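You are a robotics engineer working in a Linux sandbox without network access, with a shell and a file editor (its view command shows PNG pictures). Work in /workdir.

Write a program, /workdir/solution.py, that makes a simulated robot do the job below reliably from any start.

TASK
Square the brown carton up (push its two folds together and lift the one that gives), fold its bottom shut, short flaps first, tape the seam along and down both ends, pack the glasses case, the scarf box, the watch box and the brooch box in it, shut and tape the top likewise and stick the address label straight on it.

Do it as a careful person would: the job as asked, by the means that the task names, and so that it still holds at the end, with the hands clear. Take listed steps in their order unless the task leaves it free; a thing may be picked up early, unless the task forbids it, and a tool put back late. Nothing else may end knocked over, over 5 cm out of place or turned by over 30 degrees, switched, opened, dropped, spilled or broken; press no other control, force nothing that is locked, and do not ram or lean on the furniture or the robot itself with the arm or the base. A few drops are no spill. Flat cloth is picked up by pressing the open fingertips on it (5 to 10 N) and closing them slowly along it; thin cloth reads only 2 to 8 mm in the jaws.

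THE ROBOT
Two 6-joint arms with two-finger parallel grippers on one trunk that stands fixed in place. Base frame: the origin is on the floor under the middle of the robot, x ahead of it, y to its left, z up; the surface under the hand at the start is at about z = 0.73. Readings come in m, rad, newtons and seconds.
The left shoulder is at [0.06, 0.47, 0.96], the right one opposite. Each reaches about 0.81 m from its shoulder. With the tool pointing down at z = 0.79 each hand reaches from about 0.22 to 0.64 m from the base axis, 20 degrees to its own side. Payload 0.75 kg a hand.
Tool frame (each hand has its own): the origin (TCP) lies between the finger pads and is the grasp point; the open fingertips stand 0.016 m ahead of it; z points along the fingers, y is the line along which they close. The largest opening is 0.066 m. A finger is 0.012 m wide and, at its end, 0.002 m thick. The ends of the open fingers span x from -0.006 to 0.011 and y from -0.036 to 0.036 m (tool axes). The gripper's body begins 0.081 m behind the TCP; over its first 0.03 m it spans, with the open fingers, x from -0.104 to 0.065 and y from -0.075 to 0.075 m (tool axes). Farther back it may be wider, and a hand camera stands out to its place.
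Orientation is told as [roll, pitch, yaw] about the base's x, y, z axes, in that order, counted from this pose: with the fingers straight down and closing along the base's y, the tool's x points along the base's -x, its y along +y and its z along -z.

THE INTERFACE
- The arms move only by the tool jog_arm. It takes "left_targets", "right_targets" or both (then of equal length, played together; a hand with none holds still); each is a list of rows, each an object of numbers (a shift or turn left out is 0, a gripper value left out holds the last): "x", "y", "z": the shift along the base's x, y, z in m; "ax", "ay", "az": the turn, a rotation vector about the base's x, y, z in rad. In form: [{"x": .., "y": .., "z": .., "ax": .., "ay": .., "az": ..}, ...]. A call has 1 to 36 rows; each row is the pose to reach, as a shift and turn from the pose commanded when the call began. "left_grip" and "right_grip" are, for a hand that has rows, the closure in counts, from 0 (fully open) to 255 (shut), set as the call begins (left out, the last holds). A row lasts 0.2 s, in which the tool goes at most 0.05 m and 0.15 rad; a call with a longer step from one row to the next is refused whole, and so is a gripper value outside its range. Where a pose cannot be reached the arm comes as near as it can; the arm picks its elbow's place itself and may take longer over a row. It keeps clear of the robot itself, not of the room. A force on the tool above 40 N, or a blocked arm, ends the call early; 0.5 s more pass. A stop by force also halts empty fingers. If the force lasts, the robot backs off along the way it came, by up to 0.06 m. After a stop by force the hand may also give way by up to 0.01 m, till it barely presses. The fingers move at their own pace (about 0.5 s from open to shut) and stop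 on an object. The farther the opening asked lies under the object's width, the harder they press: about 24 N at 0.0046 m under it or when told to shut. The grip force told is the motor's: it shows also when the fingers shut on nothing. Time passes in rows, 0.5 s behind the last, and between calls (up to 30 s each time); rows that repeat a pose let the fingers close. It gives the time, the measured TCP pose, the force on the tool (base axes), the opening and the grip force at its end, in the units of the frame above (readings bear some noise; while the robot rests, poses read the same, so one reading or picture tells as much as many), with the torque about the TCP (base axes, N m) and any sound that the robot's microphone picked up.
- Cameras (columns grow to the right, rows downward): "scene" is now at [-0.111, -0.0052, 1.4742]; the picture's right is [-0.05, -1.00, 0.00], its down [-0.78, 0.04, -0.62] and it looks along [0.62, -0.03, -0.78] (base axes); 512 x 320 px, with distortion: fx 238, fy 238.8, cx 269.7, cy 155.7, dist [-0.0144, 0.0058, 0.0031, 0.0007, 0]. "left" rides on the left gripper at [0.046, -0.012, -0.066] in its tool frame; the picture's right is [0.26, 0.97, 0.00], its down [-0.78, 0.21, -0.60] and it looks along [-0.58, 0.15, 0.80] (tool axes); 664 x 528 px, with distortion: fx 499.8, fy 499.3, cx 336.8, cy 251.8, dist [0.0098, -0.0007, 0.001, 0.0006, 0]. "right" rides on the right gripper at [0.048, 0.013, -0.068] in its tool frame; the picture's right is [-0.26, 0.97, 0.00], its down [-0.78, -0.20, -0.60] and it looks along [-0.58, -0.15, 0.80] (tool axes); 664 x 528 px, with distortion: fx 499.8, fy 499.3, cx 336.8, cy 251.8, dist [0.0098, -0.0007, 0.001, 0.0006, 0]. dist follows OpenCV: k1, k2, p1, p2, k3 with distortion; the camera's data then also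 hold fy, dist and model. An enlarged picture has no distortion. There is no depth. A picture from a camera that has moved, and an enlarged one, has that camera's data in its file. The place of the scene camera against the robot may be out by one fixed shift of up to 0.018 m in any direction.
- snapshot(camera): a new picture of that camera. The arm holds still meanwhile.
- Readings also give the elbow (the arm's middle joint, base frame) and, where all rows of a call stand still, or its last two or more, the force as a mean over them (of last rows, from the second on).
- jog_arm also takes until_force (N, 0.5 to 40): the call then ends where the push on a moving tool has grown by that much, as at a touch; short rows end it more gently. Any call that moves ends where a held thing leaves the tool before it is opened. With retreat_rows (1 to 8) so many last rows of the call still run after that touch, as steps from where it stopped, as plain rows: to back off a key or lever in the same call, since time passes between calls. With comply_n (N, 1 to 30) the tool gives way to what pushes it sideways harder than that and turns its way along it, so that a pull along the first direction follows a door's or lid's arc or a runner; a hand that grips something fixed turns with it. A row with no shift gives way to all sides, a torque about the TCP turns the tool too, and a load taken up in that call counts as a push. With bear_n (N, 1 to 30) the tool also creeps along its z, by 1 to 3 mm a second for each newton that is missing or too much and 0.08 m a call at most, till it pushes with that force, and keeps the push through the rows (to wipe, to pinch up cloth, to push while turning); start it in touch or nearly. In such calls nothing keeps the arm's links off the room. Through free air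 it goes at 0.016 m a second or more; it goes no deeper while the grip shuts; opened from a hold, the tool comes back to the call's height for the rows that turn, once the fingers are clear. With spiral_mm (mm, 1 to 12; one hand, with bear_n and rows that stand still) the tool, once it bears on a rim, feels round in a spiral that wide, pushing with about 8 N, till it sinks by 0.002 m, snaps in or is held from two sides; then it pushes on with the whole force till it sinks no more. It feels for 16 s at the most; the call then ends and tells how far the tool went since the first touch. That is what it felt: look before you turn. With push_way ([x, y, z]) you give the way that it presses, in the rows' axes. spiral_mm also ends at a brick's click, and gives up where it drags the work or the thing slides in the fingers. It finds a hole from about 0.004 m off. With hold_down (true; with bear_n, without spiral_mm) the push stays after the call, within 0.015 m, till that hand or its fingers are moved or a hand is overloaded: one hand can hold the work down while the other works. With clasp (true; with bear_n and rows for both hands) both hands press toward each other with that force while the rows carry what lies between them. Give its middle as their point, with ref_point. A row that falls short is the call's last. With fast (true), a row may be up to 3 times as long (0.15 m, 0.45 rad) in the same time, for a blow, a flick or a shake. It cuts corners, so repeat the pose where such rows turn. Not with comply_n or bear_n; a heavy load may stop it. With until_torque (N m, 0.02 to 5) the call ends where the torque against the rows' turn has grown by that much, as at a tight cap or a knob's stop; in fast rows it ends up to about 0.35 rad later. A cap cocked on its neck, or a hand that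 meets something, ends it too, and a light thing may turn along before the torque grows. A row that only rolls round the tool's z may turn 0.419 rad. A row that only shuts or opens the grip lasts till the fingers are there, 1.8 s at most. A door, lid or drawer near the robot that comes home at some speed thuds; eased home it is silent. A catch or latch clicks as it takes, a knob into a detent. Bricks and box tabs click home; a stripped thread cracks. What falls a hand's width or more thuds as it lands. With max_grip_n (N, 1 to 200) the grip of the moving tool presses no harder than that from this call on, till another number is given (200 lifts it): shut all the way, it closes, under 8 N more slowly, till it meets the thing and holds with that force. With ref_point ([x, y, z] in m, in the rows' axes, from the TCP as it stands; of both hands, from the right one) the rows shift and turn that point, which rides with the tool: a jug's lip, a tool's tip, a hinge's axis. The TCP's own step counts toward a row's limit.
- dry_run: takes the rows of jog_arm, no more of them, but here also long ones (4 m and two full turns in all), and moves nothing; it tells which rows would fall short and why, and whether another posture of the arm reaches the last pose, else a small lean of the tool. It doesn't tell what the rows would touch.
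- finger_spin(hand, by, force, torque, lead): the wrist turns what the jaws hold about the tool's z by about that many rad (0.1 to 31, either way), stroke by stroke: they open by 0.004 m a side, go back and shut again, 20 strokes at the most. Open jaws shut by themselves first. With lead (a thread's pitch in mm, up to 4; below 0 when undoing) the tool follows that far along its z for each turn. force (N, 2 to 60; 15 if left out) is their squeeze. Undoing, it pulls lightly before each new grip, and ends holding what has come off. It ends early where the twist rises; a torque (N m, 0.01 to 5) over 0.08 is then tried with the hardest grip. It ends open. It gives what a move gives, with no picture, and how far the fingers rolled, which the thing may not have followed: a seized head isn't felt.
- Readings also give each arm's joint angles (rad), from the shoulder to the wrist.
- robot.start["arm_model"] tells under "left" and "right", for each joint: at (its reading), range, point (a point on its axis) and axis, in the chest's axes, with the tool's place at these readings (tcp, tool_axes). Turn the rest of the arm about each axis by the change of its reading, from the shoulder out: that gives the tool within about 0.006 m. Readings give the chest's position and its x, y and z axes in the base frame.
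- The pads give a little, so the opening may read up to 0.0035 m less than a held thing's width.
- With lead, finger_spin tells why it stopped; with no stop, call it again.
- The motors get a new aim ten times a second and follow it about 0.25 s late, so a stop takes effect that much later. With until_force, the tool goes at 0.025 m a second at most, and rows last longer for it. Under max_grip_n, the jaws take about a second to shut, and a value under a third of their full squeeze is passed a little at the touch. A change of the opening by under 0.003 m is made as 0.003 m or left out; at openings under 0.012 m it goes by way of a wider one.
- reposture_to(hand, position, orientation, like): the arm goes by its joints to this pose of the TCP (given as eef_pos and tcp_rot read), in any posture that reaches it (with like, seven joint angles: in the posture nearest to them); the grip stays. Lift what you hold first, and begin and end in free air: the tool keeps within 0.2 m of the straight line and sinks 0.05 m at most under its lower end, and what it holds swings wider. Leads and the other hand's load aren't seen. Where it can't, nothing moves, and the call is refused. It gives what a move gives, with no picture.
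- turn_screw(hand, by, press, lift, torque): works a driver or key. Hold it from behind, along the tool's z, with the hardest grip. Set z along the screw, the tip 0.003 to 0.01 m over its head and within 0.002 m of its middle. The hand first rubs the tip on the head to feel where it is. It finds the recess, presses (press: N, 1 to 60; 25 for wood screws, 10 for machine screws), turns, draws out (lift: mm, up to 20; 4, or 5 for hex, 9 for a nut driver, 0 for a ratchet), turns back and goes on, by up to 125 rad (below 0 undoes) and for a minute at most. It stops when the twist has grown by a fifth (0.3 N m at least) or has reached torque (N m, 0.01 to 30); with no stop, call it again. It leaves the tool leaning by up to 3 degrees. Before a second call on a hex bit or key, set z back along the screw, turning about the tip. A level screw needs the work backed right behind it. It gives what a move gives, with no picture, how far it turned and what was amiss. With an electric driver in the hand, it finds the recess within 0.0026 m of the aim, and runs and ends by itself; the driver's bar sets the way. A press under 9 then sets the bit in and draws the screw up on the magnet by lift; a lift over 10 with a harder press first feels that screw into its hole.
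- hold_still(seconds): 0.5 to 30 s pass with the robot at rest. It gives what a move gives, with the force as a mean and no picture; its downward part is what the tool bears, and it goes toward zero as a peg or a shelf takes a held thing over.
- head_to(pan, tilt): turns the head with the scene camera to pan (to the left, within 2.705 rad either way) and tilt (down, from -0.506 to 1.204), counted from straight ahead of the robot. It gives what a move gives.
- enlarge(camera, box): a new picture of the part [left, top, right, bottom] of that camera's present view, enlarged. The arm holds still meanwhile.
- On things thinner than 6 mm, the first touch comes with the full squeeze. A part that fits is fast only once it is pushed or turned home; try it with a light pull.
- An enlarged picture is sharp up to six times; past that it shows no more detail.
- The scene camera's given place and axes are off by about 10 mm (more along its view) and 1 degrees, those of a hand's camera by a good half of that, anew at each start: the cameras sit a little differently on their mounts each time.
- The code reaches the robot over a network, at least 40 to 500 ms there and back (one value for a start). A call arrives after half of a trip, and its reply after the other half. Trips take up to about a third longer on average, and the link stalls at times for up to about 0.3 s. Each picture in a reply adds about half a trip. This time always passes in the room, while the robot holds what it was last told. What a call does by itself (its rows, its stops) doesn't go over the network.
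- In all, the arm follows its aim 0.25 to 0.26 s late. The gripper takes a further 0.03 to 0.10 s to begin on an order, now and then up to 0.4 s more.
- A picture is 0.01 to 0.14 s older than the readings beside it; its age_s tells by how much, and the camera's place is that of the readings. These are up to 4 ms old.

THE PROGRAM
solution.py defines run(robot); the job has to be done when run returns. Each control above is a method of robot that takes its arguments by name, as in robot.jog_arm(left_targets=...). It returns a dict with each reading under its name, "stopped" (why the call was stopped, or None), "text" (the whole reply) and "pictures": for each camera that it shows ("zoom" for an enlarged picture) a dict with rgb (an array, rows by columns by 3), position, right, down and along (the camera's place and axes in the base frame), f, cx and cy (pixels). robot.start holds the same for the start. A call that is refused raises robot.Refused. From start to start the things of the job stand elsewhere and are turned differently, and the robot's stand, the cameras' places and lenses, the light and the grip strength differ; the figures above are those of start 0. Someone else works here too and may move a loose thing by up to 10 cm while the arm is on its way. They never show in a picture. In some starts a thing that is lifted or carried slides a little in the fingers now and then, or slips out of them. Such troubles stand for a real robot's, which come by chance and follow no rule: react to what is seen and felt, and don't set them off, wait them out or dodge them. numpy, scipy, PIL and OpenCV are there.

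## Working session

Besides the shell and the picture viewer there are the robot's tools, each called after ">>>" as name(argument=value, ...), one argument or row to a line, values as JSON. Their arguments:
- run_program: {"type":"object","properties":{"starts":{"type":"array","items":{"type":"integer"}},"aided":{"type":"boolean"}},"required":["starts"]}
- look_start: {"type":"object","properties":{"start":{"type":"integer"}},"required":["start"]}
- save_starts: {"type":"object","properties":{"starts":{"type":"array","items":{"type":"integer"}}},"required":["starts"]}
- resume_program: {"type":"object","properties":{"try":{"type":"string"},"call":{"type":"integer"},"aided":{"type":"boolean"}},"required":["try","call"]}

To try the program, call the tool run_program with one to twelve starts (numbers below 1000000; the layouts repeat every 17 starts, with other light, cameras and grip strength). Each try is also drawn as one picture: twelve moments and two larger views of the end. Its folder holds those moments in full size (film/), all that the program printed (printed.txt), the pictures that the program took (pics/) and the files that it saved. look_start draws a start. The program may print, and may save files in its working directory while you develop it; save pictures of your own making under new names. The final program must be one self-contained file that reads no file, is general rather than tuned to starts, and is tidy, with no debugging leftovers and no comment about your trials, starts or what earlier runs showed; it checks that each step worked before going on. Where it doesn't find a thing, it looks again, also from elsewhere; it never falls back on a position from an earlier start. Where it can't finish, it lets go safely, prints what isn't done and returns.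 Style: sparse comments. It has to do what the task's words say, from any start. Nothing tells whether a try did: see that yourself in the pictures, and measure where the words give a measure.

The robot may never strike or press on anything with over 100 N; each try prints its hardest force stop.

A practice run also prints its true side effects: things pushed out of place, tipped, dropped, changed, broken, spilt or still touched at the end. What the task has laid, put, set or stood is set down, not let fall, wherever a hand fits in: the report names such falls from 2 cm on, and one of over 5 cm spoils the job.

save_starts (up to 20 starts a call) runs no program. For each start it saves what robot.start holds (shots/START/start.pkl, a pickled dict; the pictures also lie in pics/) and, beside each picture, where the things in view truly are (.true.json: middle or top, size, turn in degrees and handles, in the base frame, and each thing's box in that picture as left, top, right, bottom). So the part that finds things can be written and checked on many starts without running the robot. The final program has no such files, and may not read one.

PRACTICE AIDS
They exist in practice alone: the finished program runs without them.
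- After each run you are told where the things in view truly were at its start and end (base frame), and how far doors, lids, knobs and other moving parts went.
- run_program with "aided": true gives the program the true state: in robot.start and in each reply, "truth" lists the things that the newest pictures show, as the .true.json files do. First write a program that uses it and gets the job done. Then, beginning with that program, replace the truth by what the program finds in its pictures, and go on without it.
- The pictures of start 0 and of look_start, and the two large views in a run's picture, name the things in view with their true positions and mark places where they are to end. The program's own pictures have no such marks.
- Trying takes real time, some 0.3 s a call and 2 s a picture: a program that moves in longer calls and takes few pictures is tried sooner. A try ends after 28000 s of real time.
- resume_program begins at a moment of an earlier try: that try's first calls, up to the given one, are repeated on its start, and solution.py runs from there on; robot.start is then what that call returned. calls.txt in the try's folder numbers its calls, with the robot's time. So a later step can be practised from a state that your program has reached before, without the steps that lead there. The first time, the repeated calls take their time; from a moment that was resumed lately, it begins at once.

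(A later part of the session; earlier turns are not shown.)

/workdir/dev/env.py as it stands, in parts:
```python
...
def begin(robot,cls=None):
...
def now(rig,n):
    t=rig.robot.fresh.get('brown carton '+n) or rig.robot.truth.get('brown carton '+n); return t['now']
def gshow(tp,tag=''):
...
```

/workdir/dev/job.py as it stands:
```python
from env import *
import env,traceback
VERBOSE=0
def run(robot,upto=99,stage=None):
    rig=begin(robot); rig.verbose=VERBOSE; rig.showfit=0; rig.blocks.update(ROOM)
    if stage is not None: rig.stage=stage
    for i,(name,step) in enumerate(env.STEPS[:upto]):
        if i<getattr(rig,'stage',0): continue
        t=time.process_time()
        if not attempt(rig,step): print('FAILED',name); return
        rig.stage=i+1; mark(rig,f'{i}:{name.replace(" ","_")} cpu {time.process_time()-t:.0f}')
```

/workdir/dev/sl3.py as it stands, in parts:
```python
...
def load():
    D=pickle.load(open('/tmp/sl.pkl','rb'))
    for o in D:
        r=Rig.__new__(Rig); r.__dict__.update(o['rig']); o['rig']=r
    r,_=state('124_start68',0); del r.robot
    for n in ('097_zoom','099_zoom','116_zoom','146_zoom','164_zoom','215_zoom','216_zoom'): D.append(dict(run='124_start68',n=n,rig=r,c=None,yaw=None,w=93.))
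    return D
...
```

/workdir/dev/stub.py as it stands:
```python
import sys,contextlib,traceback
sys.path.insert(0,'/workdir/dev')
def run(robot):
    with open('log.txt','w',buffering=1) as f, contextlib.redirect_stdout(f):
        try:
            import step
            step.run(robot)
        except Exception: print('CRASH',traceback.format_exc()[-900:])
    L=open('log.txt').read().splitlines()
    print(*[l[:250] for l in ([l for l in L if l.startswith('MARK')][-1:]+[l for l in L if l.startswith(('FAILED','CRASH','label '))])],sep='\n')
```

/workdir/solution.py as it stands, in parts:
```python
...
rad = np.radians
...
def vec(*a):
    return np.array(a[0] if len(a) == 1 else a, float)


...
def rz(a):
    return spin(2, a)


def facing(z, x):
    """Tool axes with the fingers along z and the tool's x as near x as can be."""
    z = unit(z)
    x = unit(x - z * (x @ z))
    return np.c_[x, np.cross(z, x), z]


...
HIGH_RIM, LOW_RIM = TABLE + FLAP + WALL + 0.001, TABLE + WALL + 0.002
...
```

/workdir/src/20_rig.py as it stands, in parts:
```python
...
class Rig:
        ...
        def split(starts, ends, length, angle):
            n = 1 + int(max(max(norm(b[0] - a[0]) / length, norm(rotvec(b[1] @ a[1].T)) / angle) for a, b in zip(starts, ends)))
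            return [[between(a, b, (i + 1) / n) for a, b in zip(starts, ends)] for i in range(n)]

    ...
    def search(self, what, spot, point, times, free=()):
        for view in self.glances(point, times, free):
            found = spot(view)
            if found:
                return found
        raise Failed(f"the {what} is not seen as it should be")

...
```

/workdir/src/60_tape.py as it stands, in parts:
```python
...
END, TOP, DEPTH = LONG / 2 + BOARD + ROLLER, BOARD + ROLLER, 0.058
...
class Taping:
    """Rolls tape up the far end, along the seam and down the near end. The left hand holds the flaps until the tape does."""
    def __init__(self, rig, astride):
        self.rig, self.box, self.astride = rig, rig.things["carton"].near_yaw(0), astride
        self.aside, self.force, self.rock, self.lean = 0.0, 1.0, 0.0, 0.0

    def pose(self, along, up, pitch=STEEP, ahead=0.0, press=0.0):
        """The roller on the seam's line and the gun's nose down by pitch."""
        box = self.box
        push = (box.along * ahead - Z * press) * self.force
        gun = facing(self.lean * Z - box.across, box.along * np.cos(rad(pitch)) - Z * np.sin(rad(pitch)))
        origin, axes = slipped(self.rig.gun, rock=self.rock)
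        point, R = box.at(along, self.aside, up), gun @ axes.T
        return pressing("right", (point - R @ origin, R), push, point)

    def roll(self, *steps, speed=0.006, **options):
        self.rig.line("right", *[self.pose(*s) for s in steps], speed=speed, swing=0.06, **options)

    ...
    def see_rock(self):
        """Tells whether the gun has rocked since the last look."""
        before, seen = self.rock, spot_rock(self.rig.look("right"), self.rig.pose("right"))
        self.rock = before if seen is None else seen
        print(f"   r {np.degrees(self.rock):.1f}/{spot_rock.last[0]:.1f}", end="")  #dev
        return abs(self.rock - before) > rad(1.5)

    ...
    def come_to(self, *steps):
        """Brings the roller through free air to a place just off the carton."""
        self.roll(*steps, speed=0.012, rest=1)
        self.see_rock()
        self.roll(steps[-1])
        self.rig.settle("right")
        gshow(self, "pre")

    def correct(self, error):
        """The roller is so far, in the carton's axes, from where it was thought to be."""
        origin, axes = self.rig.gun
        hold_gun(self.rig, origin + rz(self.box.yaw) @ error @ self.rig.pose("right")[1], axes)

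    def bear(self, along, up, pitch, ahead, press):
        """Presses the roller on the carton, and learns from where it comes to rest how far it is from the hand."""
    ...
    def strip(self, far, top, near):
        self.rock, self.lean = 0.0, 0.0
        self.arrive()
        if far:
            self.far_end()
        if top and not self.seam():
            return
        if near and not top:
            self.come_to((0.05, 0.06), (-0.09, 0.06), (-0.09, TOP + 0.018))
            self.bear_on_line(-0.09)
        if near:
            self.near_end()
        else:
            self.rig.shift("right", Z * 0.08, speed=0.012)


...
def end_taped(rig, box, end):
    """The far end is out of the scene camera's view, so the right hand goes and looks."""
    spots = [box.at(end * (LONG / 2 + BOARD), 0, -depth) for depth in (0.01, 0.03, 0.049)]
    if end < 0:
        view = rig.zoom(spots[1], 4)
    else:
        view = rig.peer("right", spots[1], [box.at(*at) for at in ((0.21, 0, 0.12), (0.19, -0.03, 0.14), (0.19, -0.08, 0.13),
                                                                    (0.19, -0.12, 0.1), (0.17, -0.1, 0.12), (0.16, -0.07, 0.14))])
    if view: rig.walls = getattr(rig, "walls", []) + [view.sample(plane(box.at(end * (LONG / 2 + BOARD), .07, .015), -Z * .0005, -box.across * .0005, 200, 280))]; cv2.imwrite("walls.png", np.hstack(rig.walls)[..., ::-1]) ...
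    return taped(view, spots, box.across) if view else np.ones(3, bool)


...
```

View /workdir/v/a.png

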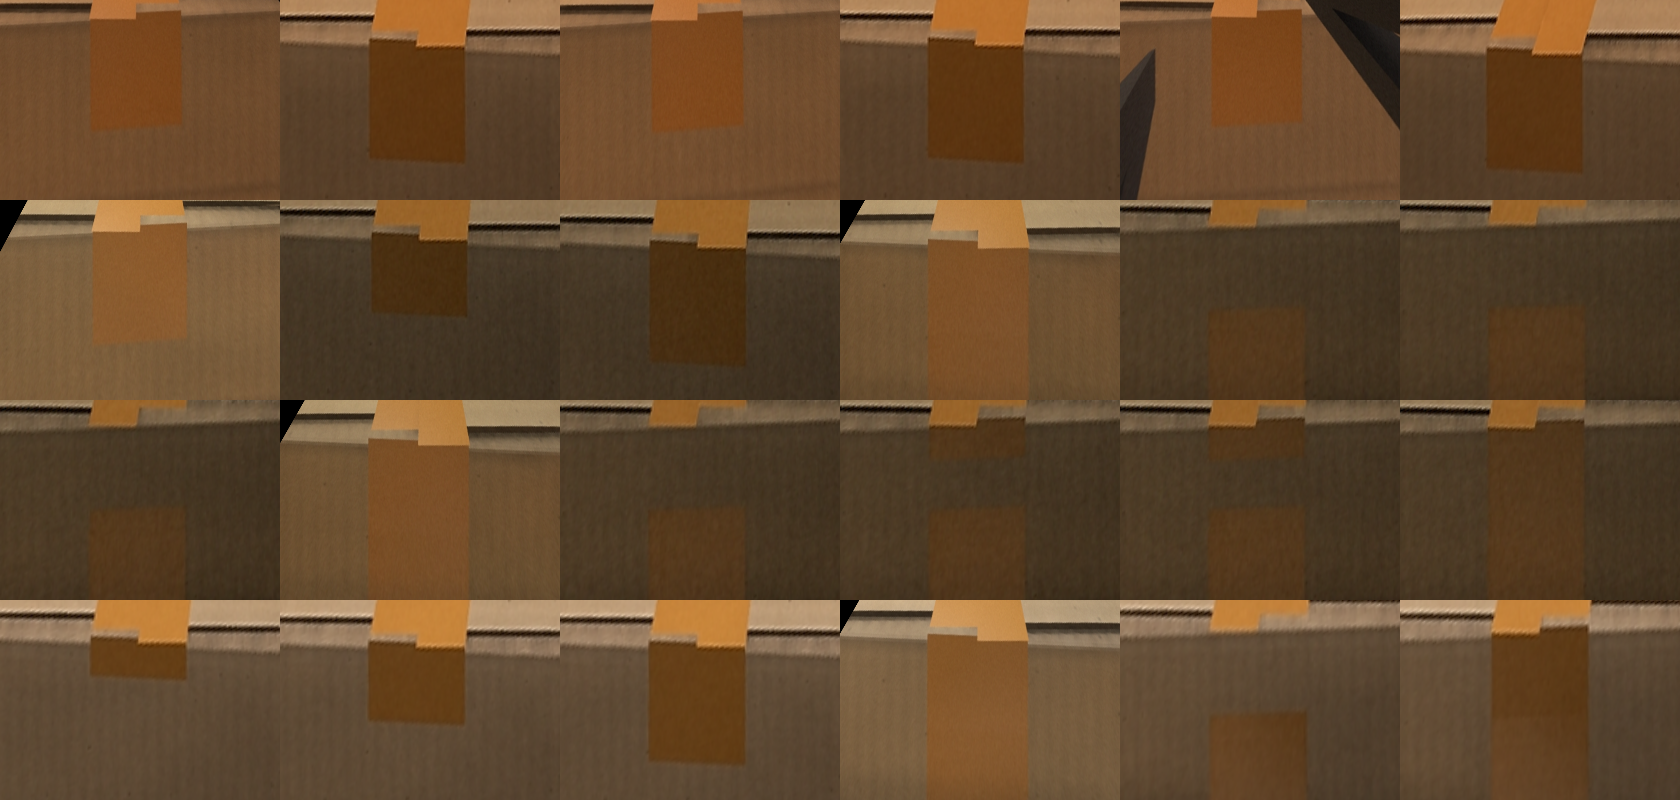

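```bash
cd /workdir && sed -i 's|    spots = \[box.at(end \* (LONG / 2 + BOARD), 0, -depth) for depth in (0.01, 0.03, 0.049)\]|    spots = [box.at(end * (LONG / 2 + BOARD), 0, -depth) for depth in np.linspace(0.01, 0.049 if end < 0 else 0.043, 3)]|' src/60_tape.py; grep -n "np.linspace(0.01, 0.049" src/60_tape.py | cut -c1-60; cat > dev/near.py <<'E'
import re,sys,glob
for run in sys.argv[2:]:
    t=open(glob.glob(f'/workdir/runs/{run}*/log.txt')[0]).read()
    for k,b in enumerate(t.split('MARK off')[1:][:int(sys.argv[1])]):
        b=b.split('MARK')[0]; o=[]
        for l in b.splitlines():
            m=re.search(r'(pre|wall) w([\d.]+) n \[(.*?)\] rock (\S+) (?:TRUE \[(.*?)\] err \[(.*?)\] axis \[(.*?)\] box \[(.*?)\])?',l)
            g=''.join('/'+x for x in re.findall(r'give (\S+)',l))
            if g: o.append(g)
            if 'rip' in l: o.append('RIP')
            if m: o.append(f"{m[1][0]} r{m[4]} T({','.join((m[5] or '').split())}) ax({','.join((m[7] or '').split())}) |")
            if 'cells' in l: c=' '.join(l.split('cells')[1].split())
        print(run[-3:],k,b.split()[1],*o,c)
E
python dev/near.py 5 134_start99 134_start107; python dev/near.py 2 134_start97
```

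```text
354:    spots = [box.at(end * (LONG / 2 + BOARD), 0, -depth)
t99 0 269 p r-1.5 T(-151,-2,-11) ax(-2,4) | /1.4 w r-1.8 T(-137,-1,-12) ax(-2,4) | /0.1 w r-1.7 T(-136,-2,-32) ax(-2,4) | RIP /0.1 w r-2.0 T(-136,-2,-11) ax(-2,3) | /0.2 w r-1.9 T(-136,-4,-32) ax(-3,3) | /-0.6 w r-1.8 T(-137,-5,-59) ax(-3,3) | [0.8 0.69 0.03]
t99 1 354 p r-1.7 T(-153,4,-14) ax(0,4) | /-0.4 w r-1.8 T(-136,2,-16) ax(-1,3) | /-0.4 w r-1.8 T(-136,-1,-38) ax(-2,3) | RIP /0.2 w r-1.8 T(-137,-1,-17) ax(-1,3) | RIP /0.2 w r-1.7 T(-136,-2,-38) ax(-1,3) | /-0.5 w r-1.7 T(-136,-2,-62) ax(-2,2) | [0.79 0.69 0.61]
t99 2 805 p r-1.3 T(-157,0,-6) ax(-6,5) | /-2.5/-0.6 w r-1.4 T(-138,-0,-6) ax(-6,5) | /-3.4/-5.0/-2.2/-0.5 w r1.7 T(-139,-23,-40) ax(-19,-0) | /-0.7 w r0.9 T(-140,-24,-15) ax(-20,-1) | /-0.0 w r0.5 T(-139,-24,-37) ax(-20,-1) | /-0.3 w r0.8 T(-139,-24,-14) ax(-20,-1) | /-0.8 w r0.5 T(-139,-25,-36) ax(-20,-1) | /0.1 w r0.3 T(-140,-25,-62) ax(-20,-1) | [0.04 0.04 0.22]
t99 3 904 p r-1.9 T(-163,1,-13) ax(-6,5) | /-5.0/-4.5/-0.9 w r-1.9 T(-137,-1,-12) ax(-8,4) | /-5.0/-5.0/-2.4/0.5 w r1.1 T(-140,-23,-47) ax(-20,-1) | /-0.1 w r0.4 T(-138,-24,-22) ax(-20,-1) | /-1.9 w r0.2 T(-140,-26,-43) ax(-21,-1) | /-0.1 w r-0.0 T(-140,-26,-23) ax(-21,-1) | /-0.6 w r-0.9 T(-139,-28,-44) ax(-22,-1) | /-1.3 w r-1.0 T(-139,-29,-68) ax(-22,-1) | [0.04 0.04 0.26]
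t99 4 1002 p r-1.9 T(-164,-1,-15) ax(-6,5) | /-5.0/-5.0/-1.5 w r-1.9 T(-138,-4,-15) ax(-8,4) | /-5.0/-3.0/-0.1 w r0.3 T(-139,-22,-46) ax(-19,-2) | /-0.5 w r0.1 T(-139,-23,-22) ax(-19,-2) | /0.4 w r-0.0 T(-139,-22,-44) ax(-19,-3) | /-0.4 w r-0.5 T(-140,-23,-22) ax(-19,-2) | /-1.0 w r-0.7 T(-139,-24,-44) ax(-20,-3) | /0.3 w r-1.0 T(-139,-25,-70) ax(-20,-2) | [0.03 0.06 0.24]
107 0 250 p r-1.1 T(-149,-2,-11) ax(-1,5) | /3.1 RIP /0.3 w r-1.4 T(-137,-5,-11) ax(-2,4) | /0.2 w r-1.2 T(-136,-6,-32) ax(-2,4) | /-0.7 w r-1.7 T(-137,-6,-56) ax(-2,4) | [0.88 0.03 0.02]
107 1 365 p r-2.3 T(-151,8,-5) ax(1,5) | /0.2 RIP /-0.5 w r-4.0 T(-136,3,-11) ax(-0,2) | RIP /0.3 w r-4.0 T(-136,1,-32) ax(-1,1) | /-0.0 w r-4.1 T(-136,1,-56) ax(-1,1) | [0.88 0.8 0.04]
107 2 434 p r-1.3 T(-151,-1,-12) ax(1,3) | /-0.2 w r-1.4 T(-137,-4,-13) ax(0,3) | RIP /-0.4 w r-1.1 T(-135,-8,-36) ax(-1,3) | /-0.1 w r-1.0 T(-136,-7,-62) ax(-1,3) | [0.9 0.79 0.79]
107 3 870 p r-1.0 T(-154,5,-7) ax(-2,7) | /-0.6/-5.0/-5.0/-3.1/-0.6 w r0.2 T(-138,-19,-18) ax(-17,-1) | /-1.2 w r0.1 T(-139,-18,-42) ax(-18,-2) | /0.9 w r0.0 T(-139,-18,-20) ax(-18,-2) | /-0.4 w r-0.1 T(-140,-19,-43) ax(-18,-2) | /0.0 w r-0.6 T(-140,-18,-20) ax(-18,-2) | /-0.7 w r-1.0 T(-140,-20,-44) ax(-19,-3) | /0.2 w r-1.0 T(-140,-21,-67) ax(-19,-2) | [0.04 0.04 0.35]
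107 4 967 p r-1.5 T(-160,8,-14) ax(-3,5) | /-5.0/-2.8/-0.4 w r-1.7 T(-137,8,-14) ax(-3,4) | /-0.2 w r-2.0 T(-138,8,-38) ax(-4,4) | RIP RIP /-5.0/-5.0/-4.5/0.2 w r1.3 T(-140,-17,-27) ax(-17,-1) | /-0.1 w r1.3 T(-139,-17,-49) ax(-17,-1) | /-0.0 w r1.1 T(-140,-17,-75) ax(-17,-1) | [0.76 0.67 0.37]
t97 0 278 p r-2.8 T(-149,4,-11) ax(-1,4) | /3.9 RIP /-0.3 w r-5.3 T(-137,2,-14) ax(-3,1) | RIP /0.1 w r-5.2 T(-136,2,-35) ax(-3,-0) | RIP /-0.2 w r-5.2 T(-136,4,-59) ax(-2,-0) | [0.86 0.76 0.76]
t97 1 718 p r-0.9 T(-152,3,-7) ax(-4,6) | /-0.9 w r-2.0 T(-137,3,-6) ax(-4,5) | RIP /-3.4/-1.4 w r-0.8 T(-138,-3,-34) ax(-9,3) | /-5.0/-5.0/-0.8 w r2.5 T(-139,-21,-65) ax(-18,1) | [0.38 0.27 0.24]
```

```bash
cd /workdir && python - <<'E'
p='src/60_tape.py'; s=open(p).read()
s=s.replace('''        gun = facing(self.lean * Z - box.across, box.along''','''        gun = rz(self.skew) @ facing(self.lean * Z - box.across, box.along''')
s=s.replace("self.aside, self.force, self.rock, self.lean = 0.0, 1.0, 0.0, 0.0","self.aside, self.force, self.rock, self.lean, self.skew = 0.0, 1.0, 0.0, 0.0, 0.0")
s=s.replace("self.rock, self.lean = 0.0, 0.0\n","self.rock = self.lean = self.skew = 0.0\n")
open(p,'w').write(s)
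E
cp dev/step.py dev/step_full.py; cat > dev/step.py <<'E'
import job,env,json
from env import *
def run(robot):
    Q=json.load(open('/workdir/dev/queue.json')); skew,lean,extra=Q.pop(0); json.dump(Q,open('/workdir/dev/queue.json','w'))
    rig=begin(robot); rig.verbose=0; rig.showfit=0
    self=Taping(rig,False); self.aside=.002; self.see_rock()
    print('MARK off call',f'{skew}/{lean}/{extra}/g{rig.now["right_grip_force"]}')
    pitches=(12, 20) if self.box.rim > LOW_RIM else (28, 33)
    pitch, least = [np.interp(rig.now["right_grip_force"], (21, 25), span) for span in (pitches, (2.4, 3.1))]
    least+=extra
    self.lean,self.skew = lean,rad(skew)
    self.come_to((-END - 0.022, 0.012, pitch), (-END - 0.022, -0.01, pitch))
    self.correct(X * 0.005)
    for push in least + vec(0, 0.6, 1.2):
        if push > least:
            self.roll((-END, -0.034, pitch), (-END, -0.01, pitch))
        for depth in (0.01, 0.034):
            self.bear(-END, -depth, pitch, push, 0)
            gshow(self, "wall")
    print('cells')
E
echo '[[9,0.15,0],[9,0.15,0]]' > dev/queue.json; cp dev/stub.py solution.py
```

```text
(no output)
```

>>> resume_program(
  try="134_start99",
  call=805,
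  aided=true,
)

```text
start 99: the program ran to its end; ended at 1305 s after 32 calls; force stops 0; side effects: carton back top is still touched; tape gun is still touched; picture: runs/135_start99/film.png
truly, at the start (base frame, m): brown carton middle [0.446, -0.089, 0.732], turned -91.0 degrees; glasses case middle [0.403, 0.155, 0.748], turned -89.0 degrees; brown carton inside top [0.402, -0.088, 0.818], turned -91.0 degrees; scarf box middle [0.5, 0.124, 0.745], turned -100.0 degrees; watch box middle [0.316, 0.108, 0.75], turned 19.0 degrees; brooch box middle [0.373, 0.298, 0.744], turned 133.0 degrees; address label middle [0.637, 0.143, 0.805], turned -112.0 degrees; brown carton front bottom flap middle [0.352, -0.087, 0.732], turned to 0.0 degrees (shut 90.0, open 0.0); brown carton left bottom flap middle [0.357, -0.052, 0.739], turned to 0.0 degrees (shut 90.0, open 0.0); brown carton back bottom flap middle [0.349, -0.257, 0.742], turned to 0.0 degrees (shut 90.0, open 0.0); brown carton left wall middle [0.447, -0.054, 0.739], turned to 2.0 degrees (shut 90.0, open 0.0); brown carton back wall middle [0.443, -0.259, 0.742], turned to 178.0 degrees (shut 90.0, open 0.0); phone bridge middle [0.517, 0.345, 0.747], turned -90.0 degrees; brown carton left top flap middle [0.537, -0.055, 0.739], turned to 0.0 degrees (shut 90.0, open 0.0); brown carton front top flap middle [0.54, -0.091, 0.732], turned to 0.0 degrees (shut 90.0, open 0.0); light bar middle [0.517, 0.409, 0.752], turned 0.0 degrees
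truly, at the end (base frame, m): brown carton middle [0.391, -0.237, 0.782], turned 153.0 degrees; glasses case middle [0.41, -0.104, 0.755], turned 156.0 degrees; scarf box middle [0.373, -0.174, 0.752], turned -27.0 degrees; brooch box middle [0.519, -0.157, 0.751], turned 154.0 degrees; address label middle [0.637, 0.143, 0.805], turned -112.0 degrees; brown carton back top flap middle [0.445, -0.118, 0.833], turned to 90.3 degrees (shut 90.0, open 0.0); brown carton back wall middle [0.464, -0.08, 0.782], turned to 92.0 degrees (shut 90.0, open 0.0); red tape gun middle [0.219, -0.064, 0.91], turned -35.0 degrees; brown carton right top flap middle [0.358, -0.122, 0.829], turned to 90.0 degrees (shut 90.0, open 0.0); brown carton left top flap middle [0.497, -0.195, 0.829], turned to 90.0 degrees (shut 90.0, open 0.0); brown carton front top flap middle [0.41, -0.199, 0.833], turned to 90.2 degrees (shut 90.0, open 0.0); brown carton right wall middle [0.319, -0.103, 0.782], turned to 88.0 degrees (shut 90.0, open 0.0); brown carton left wall middle [0.536, -0.213, 0.782], turned to 88.0 degrees (shut 90.0, open 0.0); label feeder middle [0.661, 0.133, 0.767], turned -112.0 degrees; leaflet middle [0.819, -0.194, 0.863], turned -91.0 degrees; phone bridge middle [0.517, 0.345, 0.747], turned -90.0 degrees
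truly, parts that move: brown carton front bottom flap turns from 90 (shut) to 0 (open) degrees: 0 at the start, -0.6 to 90.3 on the way, 90 at the end; brown carton left bottom flap turns from 90 (shut) to 0 (open) degrees: 0 at the start, 0 to 148.1 on the way, 89.7 at the end; brown carton back bottom flap turns from 90 (shut) to 0 (open) degrees: 0 at the start, -1.4 to 90.3 on the way, 90 at the end; brown carton left wall turns from 90 (shut) to 0 (open) degrees: 2 at the start, 2 to 135 on the way, 88 at the end; brown carton back wall turns from 90 (shut) to 0 (open) degrees: 178 at the start, 45 to 178 on the way, 92 at the end; brown carton left top flap turns from 90 (shut) to 0 (open) degrees: 0 at the start, 0 to 125.8 on the way, 90 at the end; brown carton front top flap turns from 90 (shut) to 0 (open) degrees: 0 at the start, -82.4 to 90.3 on the way, 90.2 at the end; brown carton back top flap turns from 90 (shut) to 0 (open) degrees: 0 at the start, -83.8 to 90.3 on the way, 90.3 at the end
```

```bash
cd /workdir && python dev/near.py 1 135
```

```text
135 0 9/0.15/0/g19.9 p r-1.4 T(-156,1,-6) ax(4,6) | /-2.9/0.1 w r-1.8 T(-135,-1,-6) ax(2,5) | /-1.4 w r-1.6 T(-137,-0,-31) ax(1,4) | RIP /-0.7 w r-1.8 T(-135,-4,-8) ax(-0,3) | /-5.0/-0.7 w r1.1 T(-137,-20,-35) ax(-10,-2) | /-0.3 w r0.8 T(-137,-21,-14) ax(-10,-1) | /0.8 w r-0.1 T(-139,-19,-40) ax(-10,-2) | 
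```

```bash
cd /workdir && wc -l src/*.py && cat build.py && grep -n "skew\|lean" src/60_tape.py
```

```text
   215 src/10_geometry.py
   332 src/20_rig.py
   133 src/30_calibration.py
   141 src/40_seeing.py
   430 src/45_things.py
   482 src/50_carton.py
   383 src/60_tape.py
   260 src/70_pack.py
    78 src/80_label.py
    91 src/90_job.py
  2545 total
"""Joins src/*.py into solution.py without the practice lines."""
import glob,re,ast,sys
out=[]
for f in sorted(glob.glob('/workdir/src/*.py')):
    for l in open(f).read().splitlines():
        if l.endswith('#dev') or re.match(r'\s*(rig\.note|gshow|lshow|mark|fine)\(',l): continue
        out.append(l)
s='\n'.join(out).rstrip()+'\n'
s=re.sub(r'\n{4,}','\n\n\n',s)
ast.parse(s)
assert not re.search(r'#dev|\.note\(|gshow|lshow|\bmark\(|\bfine\(',s)
open(sys.argv[1] if len(sys.argv)>1 else '/workdir/solution.py','w').write(s); print(len(out),'lines')
36:def gun_arc(gun, grip, angles, skew):
40:    return [(p, rz(gun.yaw + rad(skew) + np.pi) @ DOWN) for p in points + [points[-1] + Z * 0.04]]
44:    return roomiest("right", [gun_arc(gun, GUN_GRIP, (0, 7, 15, 25, 35, 45), skew) for skew in (0, -4, 4, -8, 8)], 0.12)
52:    """Ways to raise the gun by its tail until it hangs, and to lay it down at home. The leaning hand decides to which side."""
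54:    for pull, skew in itertools.product((0, 0.5, 1), (0, 180)):
55:        up = gun_arc(gun, GUN_TAIL, range(0, 76, 15), skew)
57:        arc = gun_arc(home, GUN_TAIL, range(0, 76, 15), skew + 180 * gun.flipped)
58:        down = [tip_at(p - Z * 0.002, turn(heading(home.yaw - np.pi / 2) * rad(lean)) @ R)
59:                for (p, R), lean in zip(arc + arc[-1:], (0, 0, 0, 10, 20, 32, 32, 8))]
150:        self.aside, self.force, self.rock, self.lean, self.skew = 0.0, 1.0, 0.0, 0.0, 0.0
156:        gun = rz(self.skew) @ facing(self.lean * Z - box.across, box.along * np.cos(rad(pitch)) - Z * np.sin(rad(pitch)))
290:        """The jaws bear the push best if the gun lies as flat as the robot's platform allows, and leans against the gripper.
299:        self.lean = 0.15
316:        self.rock = self.lean = self.skew = 0.0
```

```bash
cd /workdir && cp dev/solution_129.py solution.py && cat src/60_tape.py
```

```text
# Taping

GUN_GRIP, GUN_TAIL, GUN_MIDDLE = vec((-0.2, 0.037, -0.0115), (-0.24, 0.037, 0), (-0.12, 0.05, 0))
GUN_WEIGHT, GUN_IN_HAND = 3.0, (ry(rad(-42)) @ DOWN @ rz(np.pi)).T @ rx(rad(-8.5))
GUN_EDGE = np.linspace((-0.17, 0.0465, 0.019), (-0.226, 0.0485, 0.019), 100)
GUN_BALLS = vec((0, 0, 0, 0.03), (-0.05, 0.02, 0, 0.03), (-0.106, 0.061, 0, 0.06), (-0.2, 0.037, 0, 0.022), (-0.28, 0.037, 0, 0.022))
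UPRIGHT, STEEP = 86, 75
END, TOP, DEPTH = LONG / 2 + BOARD + ROLLER, BOARD + ROLLER, 0.058


def hold_gun(rig, origin, axes):
    rig.gun = origin, axes
    rig.load["right"] = [np.c_[origin + GUN_BALLS[:, :3] @ axes.T, GUN_BALLS[:, 3]]]
    rig.weight["right"] = GUN_WEIGHT, origin + axes @ GUN_MIDDLE


def slipped(hold, droop=0.0, aside=0.0, rock=0.0):
    """The gun's origin and axes in the hand after it has turned about the grip and slid."""
    origin, axes = hold
    turned = axes @ turn(vec(0, droop, rock))
    return origin + axes @ (GUN_GRIP + Z * aside) - turned @ GUN_GRIP, turned


def spot_rock(view, pose):
    """The handle rocks between the jaws. The hand's own camera sees its edge, and so by how much the nose is up."""
    steps = cv2.Sobel(cv2.GaussianBlur(np.sqrt(view.rgb.astype(np.float32)), (0, 0), 1.5), cv2.CV_32F, 1, 0)
    rocks, sides = [a.ravel() for a in np.meshgrid(rad(np.arange(-10, 12, 0.25)), np.arange(-0.006, 0.006, 0.0001))]
    edges = (GUN_EDGE - GUN_GRIP) @ rz(-rocks) + sides[:, None, None] * Y
    worth = view.sample(pose[0] + edges @ (pose[1] @ GUN_IN_HAND).T, np.minimum(np.linalg.norm(steps, axis=2), 4)).mean(1)
    spot_rock.last = worth.max(), sides[worth.argmax()], view.pixel(pose[0] + edges[worth.argmax()] @ (pose[1] @ GUN_IN_HAND).T)  #dev
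    return rocks[worth > worth.max() - 0.1].mean() if worth.max() > 2 else None


def gun_arc(gun, grip, angles, skew):
    """The hand on the gun's handle while this is raised about the nose, and then lifted off."""
    nose = gun.at(X * 0.005) * (1, 1, 0) + Z * TABLE
    points = [nose + turn(heading(gun.yaw + np.pi / 2) * rad(a)) @ (gun.at(grip) - nose) for a in angles]
    return [(p, rz(gun.yaw + rad(skew) + np.pi) @ DOWN) for p in points + [points[-1] + Z * 0.04]]


def gun_way(gun):
    return roomiest("right", [gun_arc(gun, GUN_GRIP, (0, 7, 15, 25, 35, 45), skew) for skew in (0, -4, 4, -8, 8)], 0.12)


def handy(gun):
    return not gun.flipped and min(slack("right", pose) for pose in gun_way(gun)) > -0.02


def homeward(gun, home):
    """Ways to raise the gun by its tail until it hangs, and to lay it down at home. The leaning hand decides to which side."""
    options = []
    for pull, skew in itertools.product((0, 0.5, 1), (0, 180)):
        up = gun_arc(gun, GUN_TAIL, range(0, 76, 15), skew)
        up = [tip_at(p + (up[0][0] - p) * (pull, pull, 0) - Z * 0.004, R) for p, R in up]
        arc = gun_arc(home, GUN_TAIL, range(0, 76, 15), skew + 180 * gun.flipped)
        down = [tip_at(p - Z * 0.002, turn(heading(home.yaw - np.pi / 2) * rad(lean)) @ R)
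                for (p, R), lean in zip(arc + arc[-1:], (0, 0, 0, 10, 20, 32, 32, 8))]
        options.append((up, down[::-1]))
    return max(options, key=lambda ways: min(0.15, *[slack("right", pose) for pose in ways[0] + ways[1]]))


def grasp_handle(rig, pose):
    rig.line("right", (pose[0] + Z * 0.035, pose[1]), speed=0.02)
    rig.settle("right")
    rig.line("right", pose, speed=0.01)
    if abs(rig.grip("right", 0, rest=6, max_grip_n=12) - 0.021) > 0.006:
        raise Failed("the jaws are not on the handle")


def bring_gun_home(rig, gun):
    up, down = homeward(gun, rig.home)
    grasp_handle(rig, up[0])
    rig.weight["right"] = GUN_WEIGHT, np.zeros(3)
    rig.line("right", *up[1:], speed=0.012)
    rig.load["right"] = [vec((0, 0, 0.13, 0.08), (0, 0, 0.22, 0.05))]
    rig.note("hanging")
    rig.go("right", down[0], pace=0.5)
    rig.note("hanging")
    rig.load["right"], rig.weight["right"] = (), (GUN_WEIGHT / 2, np.zeros(3))
    for way in (down[1:], down[::-1] + down, down[::-1] + down):
        rig.line("right", *way, speed=0.01, rest=1)
        view = rig.zoom(rig.home.middle, 3.2)
        if likeness(view, evidence(rig, view, ["red", "tape"], ["table"]), rig.home.parts(GUN_ROLL))[0] > 0.2:
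            break
    rig.weight["right"] = 0.0, np.zeros(3)
    rig.grip("right", 0.05, max_grip_n=200)
    rig.shift("right", Z * 0.08, speed=0.02)
    keep(rig, rig.home)


def fetch_gun(rig):
    """In a light grip the gun's nose stays down as the handle is raised, until the handle rests against the gripper's body."""
    def hover(gun):
        p, R = gun_way(gun)[0] if handy(gun) or not rig.home else homeward(gun, rig.home)[0][0]
        rig.go("right", (p + Z * 0.09, R), grip=0.055)

    def find(gun):
        return keep(rig, rig.search("tape gun", lambda view: spot_gun(rig, view, gun) or spot_flipped_gun(rig, view), gun.middle, 3.2, ["right"]))

    def take(way):
        grasp_handle(rig, way[0])
        rig.weight["right"] = GUN_WEIGHT / 2, np.zeros(3)
        rig.line("right", *way[1:-1], (way[-2][0] + Z * 0.008, way[-2][1]), speed=0.012)
        rig.grip("right", 0, rest=6, max_grip_n=200)
        hold_gun(rig, *slipped((GUN_IN_HAND @ -GUN_GRIP, GUN_IN_HAND), aside=0.009))
        rig.line("right", way[-1], speed=0.02)
        if not holding(rig, "right"):
            raise Failed("the tape gun has left the hand")

    for _ in range(5):
        gun = approach(rig.things["tape gun"], hover, find)
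        rig.home = rig.home or gun
        try:
            if handy(gun):
                return take(gun_way(gun))
            bring_gun_home(rig, gun)
        except Failed as trouble:
            print("Taking the tape gun again:", trouble)
            rig.gun = None
            rig.withdraw("right")
    raise Failed("the tape gun cannot be taken")


def put_gun_back(rig):
    """Sets the sunken nose down first and lays the handle down round it."""
    way = gun_way(keep(rig, rig.home))[::-1]
    rig.go("right", way[0], pace=0.6)
    rig.line("right", way[1], speed=0.01)
    rig.weight["right"] = 0.0, np.zeros(3)
    rig.line("right", *way[2:], speed=0.01, rest=1, max_grip_n=12)
    rig.grip("right", 0.05, max_grip_n=200)
    rig.load["right"], rig.gun = (), None
    rig.shift("right", Z * 0.08, speed=0.02)


def beside_seam(box, up=0.0, press=0.0):
    """The open left hand with both fingertips on the left flap, out of the gun's way."""
    way = unit(box.along * 0.3 - box.across)
    point = box.at(-0.005, 0.062, BOARD + 0.004 + up)
    return pressing("left", tip_at(point, facing(slanted(way, 50), way)), -Z * press, point)


class Taping:
    """Rolls tape up the far end, along the seam and down the near end. The left hand holds the flaps until the tape does."""

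    def __init__(self, rig, astride):
        self.rig, self.box, self.astride = rig, rig.things["carton"].near_yaw(0), astride
        self.aside, self.force, self.rock, self.lean, self.skew = 0.0, 1.0, 0.0, 0.0, 0.0

    def pose(self, along, up, pitch=STEEP, ahead=0.0, press=0.0):
        """The roller on the seam's line and the gun's nose down by pitch."""
        box = self.box
        push = (box.along * ahead - Z * press) * self.force
        gun = rz(self.skew) @ facing(self.lean * Z - box.across, box.along * np.cos(rad(pitch)) - Z * np.sin(rad(pitch)))
        origin, axes = slipped(self.rig.gun, rock=self.rock)
        point, R = box.at(along, self.aside, up), gun @ axes.T
        return pressing("right", (point - R @ origin, R), push, point)

    def roll(self, *steps, speed=0.006, **options):
        self.rig.line("right", *[self.pose(*s) for s in steps], speed=speed, swing=0.06, **options)

    def where(self):
        p, R = self.rig.pose("right")
        return (p + R @ slipped(self.rig.gun, rock=self.rock)[0] - self.box.at(0, 0)) @ rz(self.box.yaw)

    def see_gun(self, spread):
        """Fits how the gun sits in the hand. Neither the tape on the carton nor the roll's card core tells anything."""
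        def shape(x, parts=(GUN_ROLL, GUN_HANDLE, GUN_STRIP)):
            origin, axes = slipped(rig.gun, *x, self.rock)
            return [p + (origin + part @ axes.T) @ R.T for part in parts]

        rig, box = self.rig, self.box
        if not holding(rig, "right"):
            raise Failed("the tape gun has left the hand")
        p, R = rig.pose("right")
        view = rig.zoom(shape((0, 0))[0].mean(0), 3.6)
        strip = outline(view, [slab(box.middle, box.yaw, LONG + 0.012, 0.052, box.rim - 0.05, box.rim + BOARD)])
        found = evidence(rig, view, ["red", "tape"]) - strip * evidence(rig, view, ["tape"], [])
        for reach in (1, 3):
            x = fit([(view, found, shape)], np.zeros(2), vec(spread) * reach, stay=60)
            match, seen = edge_match(view, found * (1 - outline(view, shape(x, [GUN_CORE]))), shape(x, [GUN_ROLL]))
            print(f"   hold {np.degrees(x[0]):.1f} {x[1] * 1000:.1f} match {match:.2f} {seen:.2f}", end="")  #dev
            if match > 0.72 and seen > 0.15 and abs(x).max() < 0.3:
                hold_gun(rig, *slipped(rig.gun, *x))
                return True
        return False

    def look(self):
        """The gun hides the carton's far end, so only a shift across the seam is believed."""
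        with contextlib.suppress(Failed):
            box = find_box(self.rig, self.box)
            self.box = keep(self.rig, Box(box.at((self.box.middle - box.middle) @ box.along, 0), box.yaw, box.rim, box.flaps))
        self.see_gun((0.025, 0.0003))
        gshow(self)

    def see_rock(self):
        """Tells whether the gun has rocked since the last look."""
        before, seen = self.rock, spot_rock(self.rig.look("right"), self.rig.pose("right"))
        self.rock = before if seen is None else seen
        print(f"   r {np.degrees(self.rock):.1f}/{spot_rock.last[0]:.1f}", end="")  #dev
        return abs(self.rock - before) > rad(1.5)

    def arrive(self):
        for along in (0.12, 0.09, 0.06):
            self.rig.go("right", self.pose(along, 0.09), pace=0.6)
            self.see_rock()
            if self.see_gun((0.06, 0.007)):
                gshow(self, "arrived")
                return
        raise Failed("the tape gun is not seen in the hand")

    def come_to(self, *steps):
        """Brings the roller through free air to a place just off the carton."""
        self.roll(*steps, speed=0.012, rest=1)
        self.see_rock()
        self.roll(steps[-1])
        self.rig.settle("right")
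        gshow(self, "pre")

    def correct(self, error):
        """The roller is so far, in the carton's axes, from where it was thought to be."""
        origin, axes = self.rig.gun
        hold_gun(self.rig, origin + rz(self.box.yaw) @ error @ self.rig.pose("right")[1], axes)

    def bear(self, along, up, pitch, ahead, press):
        """Presses the roller on the carton, and learns from where it comes to rest how far it is from the hand."""
        out, sunk = unit((-ahead, 0, press)), 0.0
        for _ in range(10):
            self.roll((along, up, pitch, ahead, press), rest=1)
            rocked = self.see_rock()
            miss = np.clip((self.where() - (along, 0, up)) @ out, -0.005, 0.01)
            self.correct(-out * miss)
            sunk -= miss
            print(f"   give {miss * 1000:.1f}", end="")  #dev
            if sunk > 0.022:
                break
            if abs(miss) < 0.002 and not rocked:
                return
            if rocked and ahead > 0:
                self.roll((along - 0.002, self.where()[2], pitch), (along - 0.002, up, pitch))
        raise Failed("the roller does not come to bear on the carton")

    def bear_on_line(self, along, up=TOP, pitch=STEEP, ahead=0, press=5):
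        """The roller is eased and set right if it has run off the seam's line."""
        self.bear(along, up, pitch, ahead, press)
        self.look()
        if abs(self.where()[1] - self.aside) > 0.004:
            self.roll((along, up, pitch), (along - 0.003 * np.sign(ahead), up + 0.003 * np.sign(press), pitch), rest=1)
            self.rig.settle("right")
            self.roll((along, up, pitch))
            self.bear(along, up, pitch, ahead, press)
            gshow(self, "righted")

    def far_end(self):
        self.come_to((END + 0.018, 0.04, UPRIGHT), (END + 0.018, -DEPTH, UPRIGHT))
        self.bear_on_line(END, -DEPTH, UPRIGHT, -3.5, 0)
        self.bear(END, -0.032, UPRIGHT - 2, -3.5, 0)
        self.roll((END, -0.004, UPRIGHT - 4, -3.5), speed=0.005, rest=1)
        gshow(self, "up")
        self.roll((END + 0.004, 0.002), (END, TOP + 0.018), speed=0.01)

    def make_way(self):
        rig, box = self.rig, self.box
        if self.astride:
            rig.line("left", on_seam(box, HOLD), on_seam(box, HOLD - 0.01, 0.02, 0.03), on_seam(box, HOLD - 0.03, 0.1, 0.05), speed=0.02)
        elif norm(rig.aim["left"][0] - beside_seam(box)[0]) < 0.1:
            rig.line("left", (rig.pose("left")[0] + Z * 0.03, rig.pose("left")[1]), speed=0.015)
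        self.astride = False
        rig.go("left", beside_seam(box, 0.04), grip=FULL)
        rig.settle("left")
        rig.line("left", beside_seam(box), beside_seam(box, 0, 9), speed=0.01)

    def seam(self):
        """Tells whether it got to the end."""
        stops, rips = (0.105, 0.075, 0.03, -0.02, -0.075, -0.125), self.rig.rips
        self.come_to((stops[0], TOP + 0.018))
        for here, there in zip(stops, stops[1:]):
            self.bear_on_line(here)
            if self.astride and there < 0:
                if self.rig.rips == rips:
                    self.roll((here, TOP), (here, TOP + 0.08))
                    return False
                self.make_way()
            self.roll((there, TOP, STEEP, 0, 5))
        return True

    def near_end(self):
        """The jaws bear the push best if the gun lies as flat as the robot's platform allows, and leans against the gripper.

        Weak jaws bear little more than the tape needs, so the push grows only while no tape is heard to come off the roll."""
        rig, pitches = self.rig, (12, 20) if self.box.rim > LOW_RIM else (28, 33)
        pitch, least = [np.interp(rig.now["right_grip_force"], (21, 25), span) for span in (pitches, (2.4, 3.1))]
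        self.roll((-END + 0.004, TOP - 0.002, STEEP, 0, 2), (-END - 0.016, 0.014))
        rig.settle("right")
        self.look()
        mark(self.rig, "off")
        self.lean = 0.15
        self.come_to((-END - 0.022, 0.012, pitch), (-END - 0.022, -0.01, pitch))
        self.correct(X * 0.005)
        rips = rig.rips
        for push in least + vec(0, 0.4, 0.8):
            if push > least:
                self.roll((-END, -0.034, pitch), (-END, -0.01, pitch))
            for depth in (0.01, 0.034):
                self.bear(-END, -depth, pitch, push, 0)
                gshow(self, "wall")
            if rig.rips > rips:
                break
        self.bear(-END, -DEPTH, pitch, push, 0)
        gshow(self, "wall")
        self.roll((-END - 0.015, -DEPTH + 0.005, pitches[1]), (-END - 0.03, 0.02, pitches[1]), (-END - 0.035, 0.06, 45), speed=0.012)

    def strip(self, far, top, near):
        self.rock = self.lean = self.skew = 0.0
        self.arrive()
        if far:
            self.far_end()
        if top and not self.seam():
            return
        if near and not top:
            self.come_to((0.05, 0.06), (-0.09, 0.06), (-0.09, TOP + 0.018))
            self.bear_on_line(-0.09)
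        if near:
            self.near_end()
        else:
            self.rig.shift("right", Z * 0.08, speed=0.012)


def taped(view, middles, across):
    """Which of these spots on a wall show tape: the colour changes sharply at both its edges."""
    def colour(offset):
        spots = vec([[m + Z * a + across * (offset + b) for a in np.linspace(-0.004, 0.004, 5) for b in (-0.002, 0, 0.002)] for m in middles])
        return np.log(np.median(view.sample(spots), 1) + 4.0)

    steps = [[colour(shift + side * 0.018) - colour(shift + side * 0.03) for side in (-1, 1)] for shift in np.linspace(-0.009, 0.009, 7)]
    contrast = np.linalg.norm(steps, axis=-1).min(1).max(0)
    print("   cells", contrast.round(2))  #dev
    return contrast > 0.12


def seam_taped(rig, box):
    """Which stretches of the seam, from the near end on, show tape."""
    spots = [box.at(a, b, BOARD) for a in np.linspace(-0.108, 0.108, 10) for b in (-0.012, -0.006, 0.006, 0.012)]
    view = rig.zoom(box.at(-0.02, 0), 3.2)
    shares = view.sample(vec(spots).reshape(10, 4, 3), evidence(rig, view, ["tape"], ["carton", "table"])).mean(1)
    print("   cells", shares.round(1))  #dev
    return shares > 0.2


def end_taped(rig, box, end):
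    """The far end is out of the scene camera's view, so the right hand goes and looks."""
    spots = [box.at(end * (LONG / 2 + BOARD), 0, -depth) for depth in np.linspace(0.01, 0.049 if end < 0 else 0.043, 3)]
    if end < 0:
        view = rig.zoom(spots[1], 4)
    else:
        view = rig.peer("right", spots[1], [box.at(*at) for at in ((0.21, 0, 0.12), (0.19, -0.03, 0.14), (0.19, -0.08, 0.13),
                                                                    (0.19, -0.12, 0.1), (0.17, -0.1, 0.12), (0.16, -0.07, 0.14))])
    if view: rig.walls = getattr(rig, "walls", []) + [view.sample(plane(box.at(end * (LONG / 2 + BOARD), .07, .015), -Z * .0005, -box.across * .0005, 200, 280))]; cv2.imwrite("walls.png", np.hstack(rig.walls)[..., ::-1])  #dev
    return taped(view, spots, box.across) if view else np.ones(3, bool)


def tape_seam(rig, astride):
    """Lays a strip, and more tape wherever a bare spot shows."""
    taping, far, top, near = Taping(rig, astride), *np.zeros((3, 3), bool)
    for taping.aside, taping.force in ((0.002, 1), (0.004, 1.15), (-0.004, 1.2), (0.008, 1.25)):
        if not taping.astride:
            taping.make_way()
        fetch_gun(rig)
        taping.box = find_box(rig, taping.box)
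        mark(rig, "gun")
        taping.strip(not far.all(), not top.all(), not near.all())
        put_gun_back(rig)
        box = taping.box = find_box(rig, taping.box)
        far = far if far.all() else end_taped(rig, box, 1)
        top, near = seam_taped(rig, box) & (not taping.astride), end_taped(rig, box, -1)
        if far.all() and top.all() and near.all():
            break
    if not (far[:2].all() and top.all() and near[:2].all()):
        raise Failed("the tape does not cover the seam and both ends")
    rig.line("left", beside_seam(box), beside_seam(box, 0.05))
    rig.home = None
```

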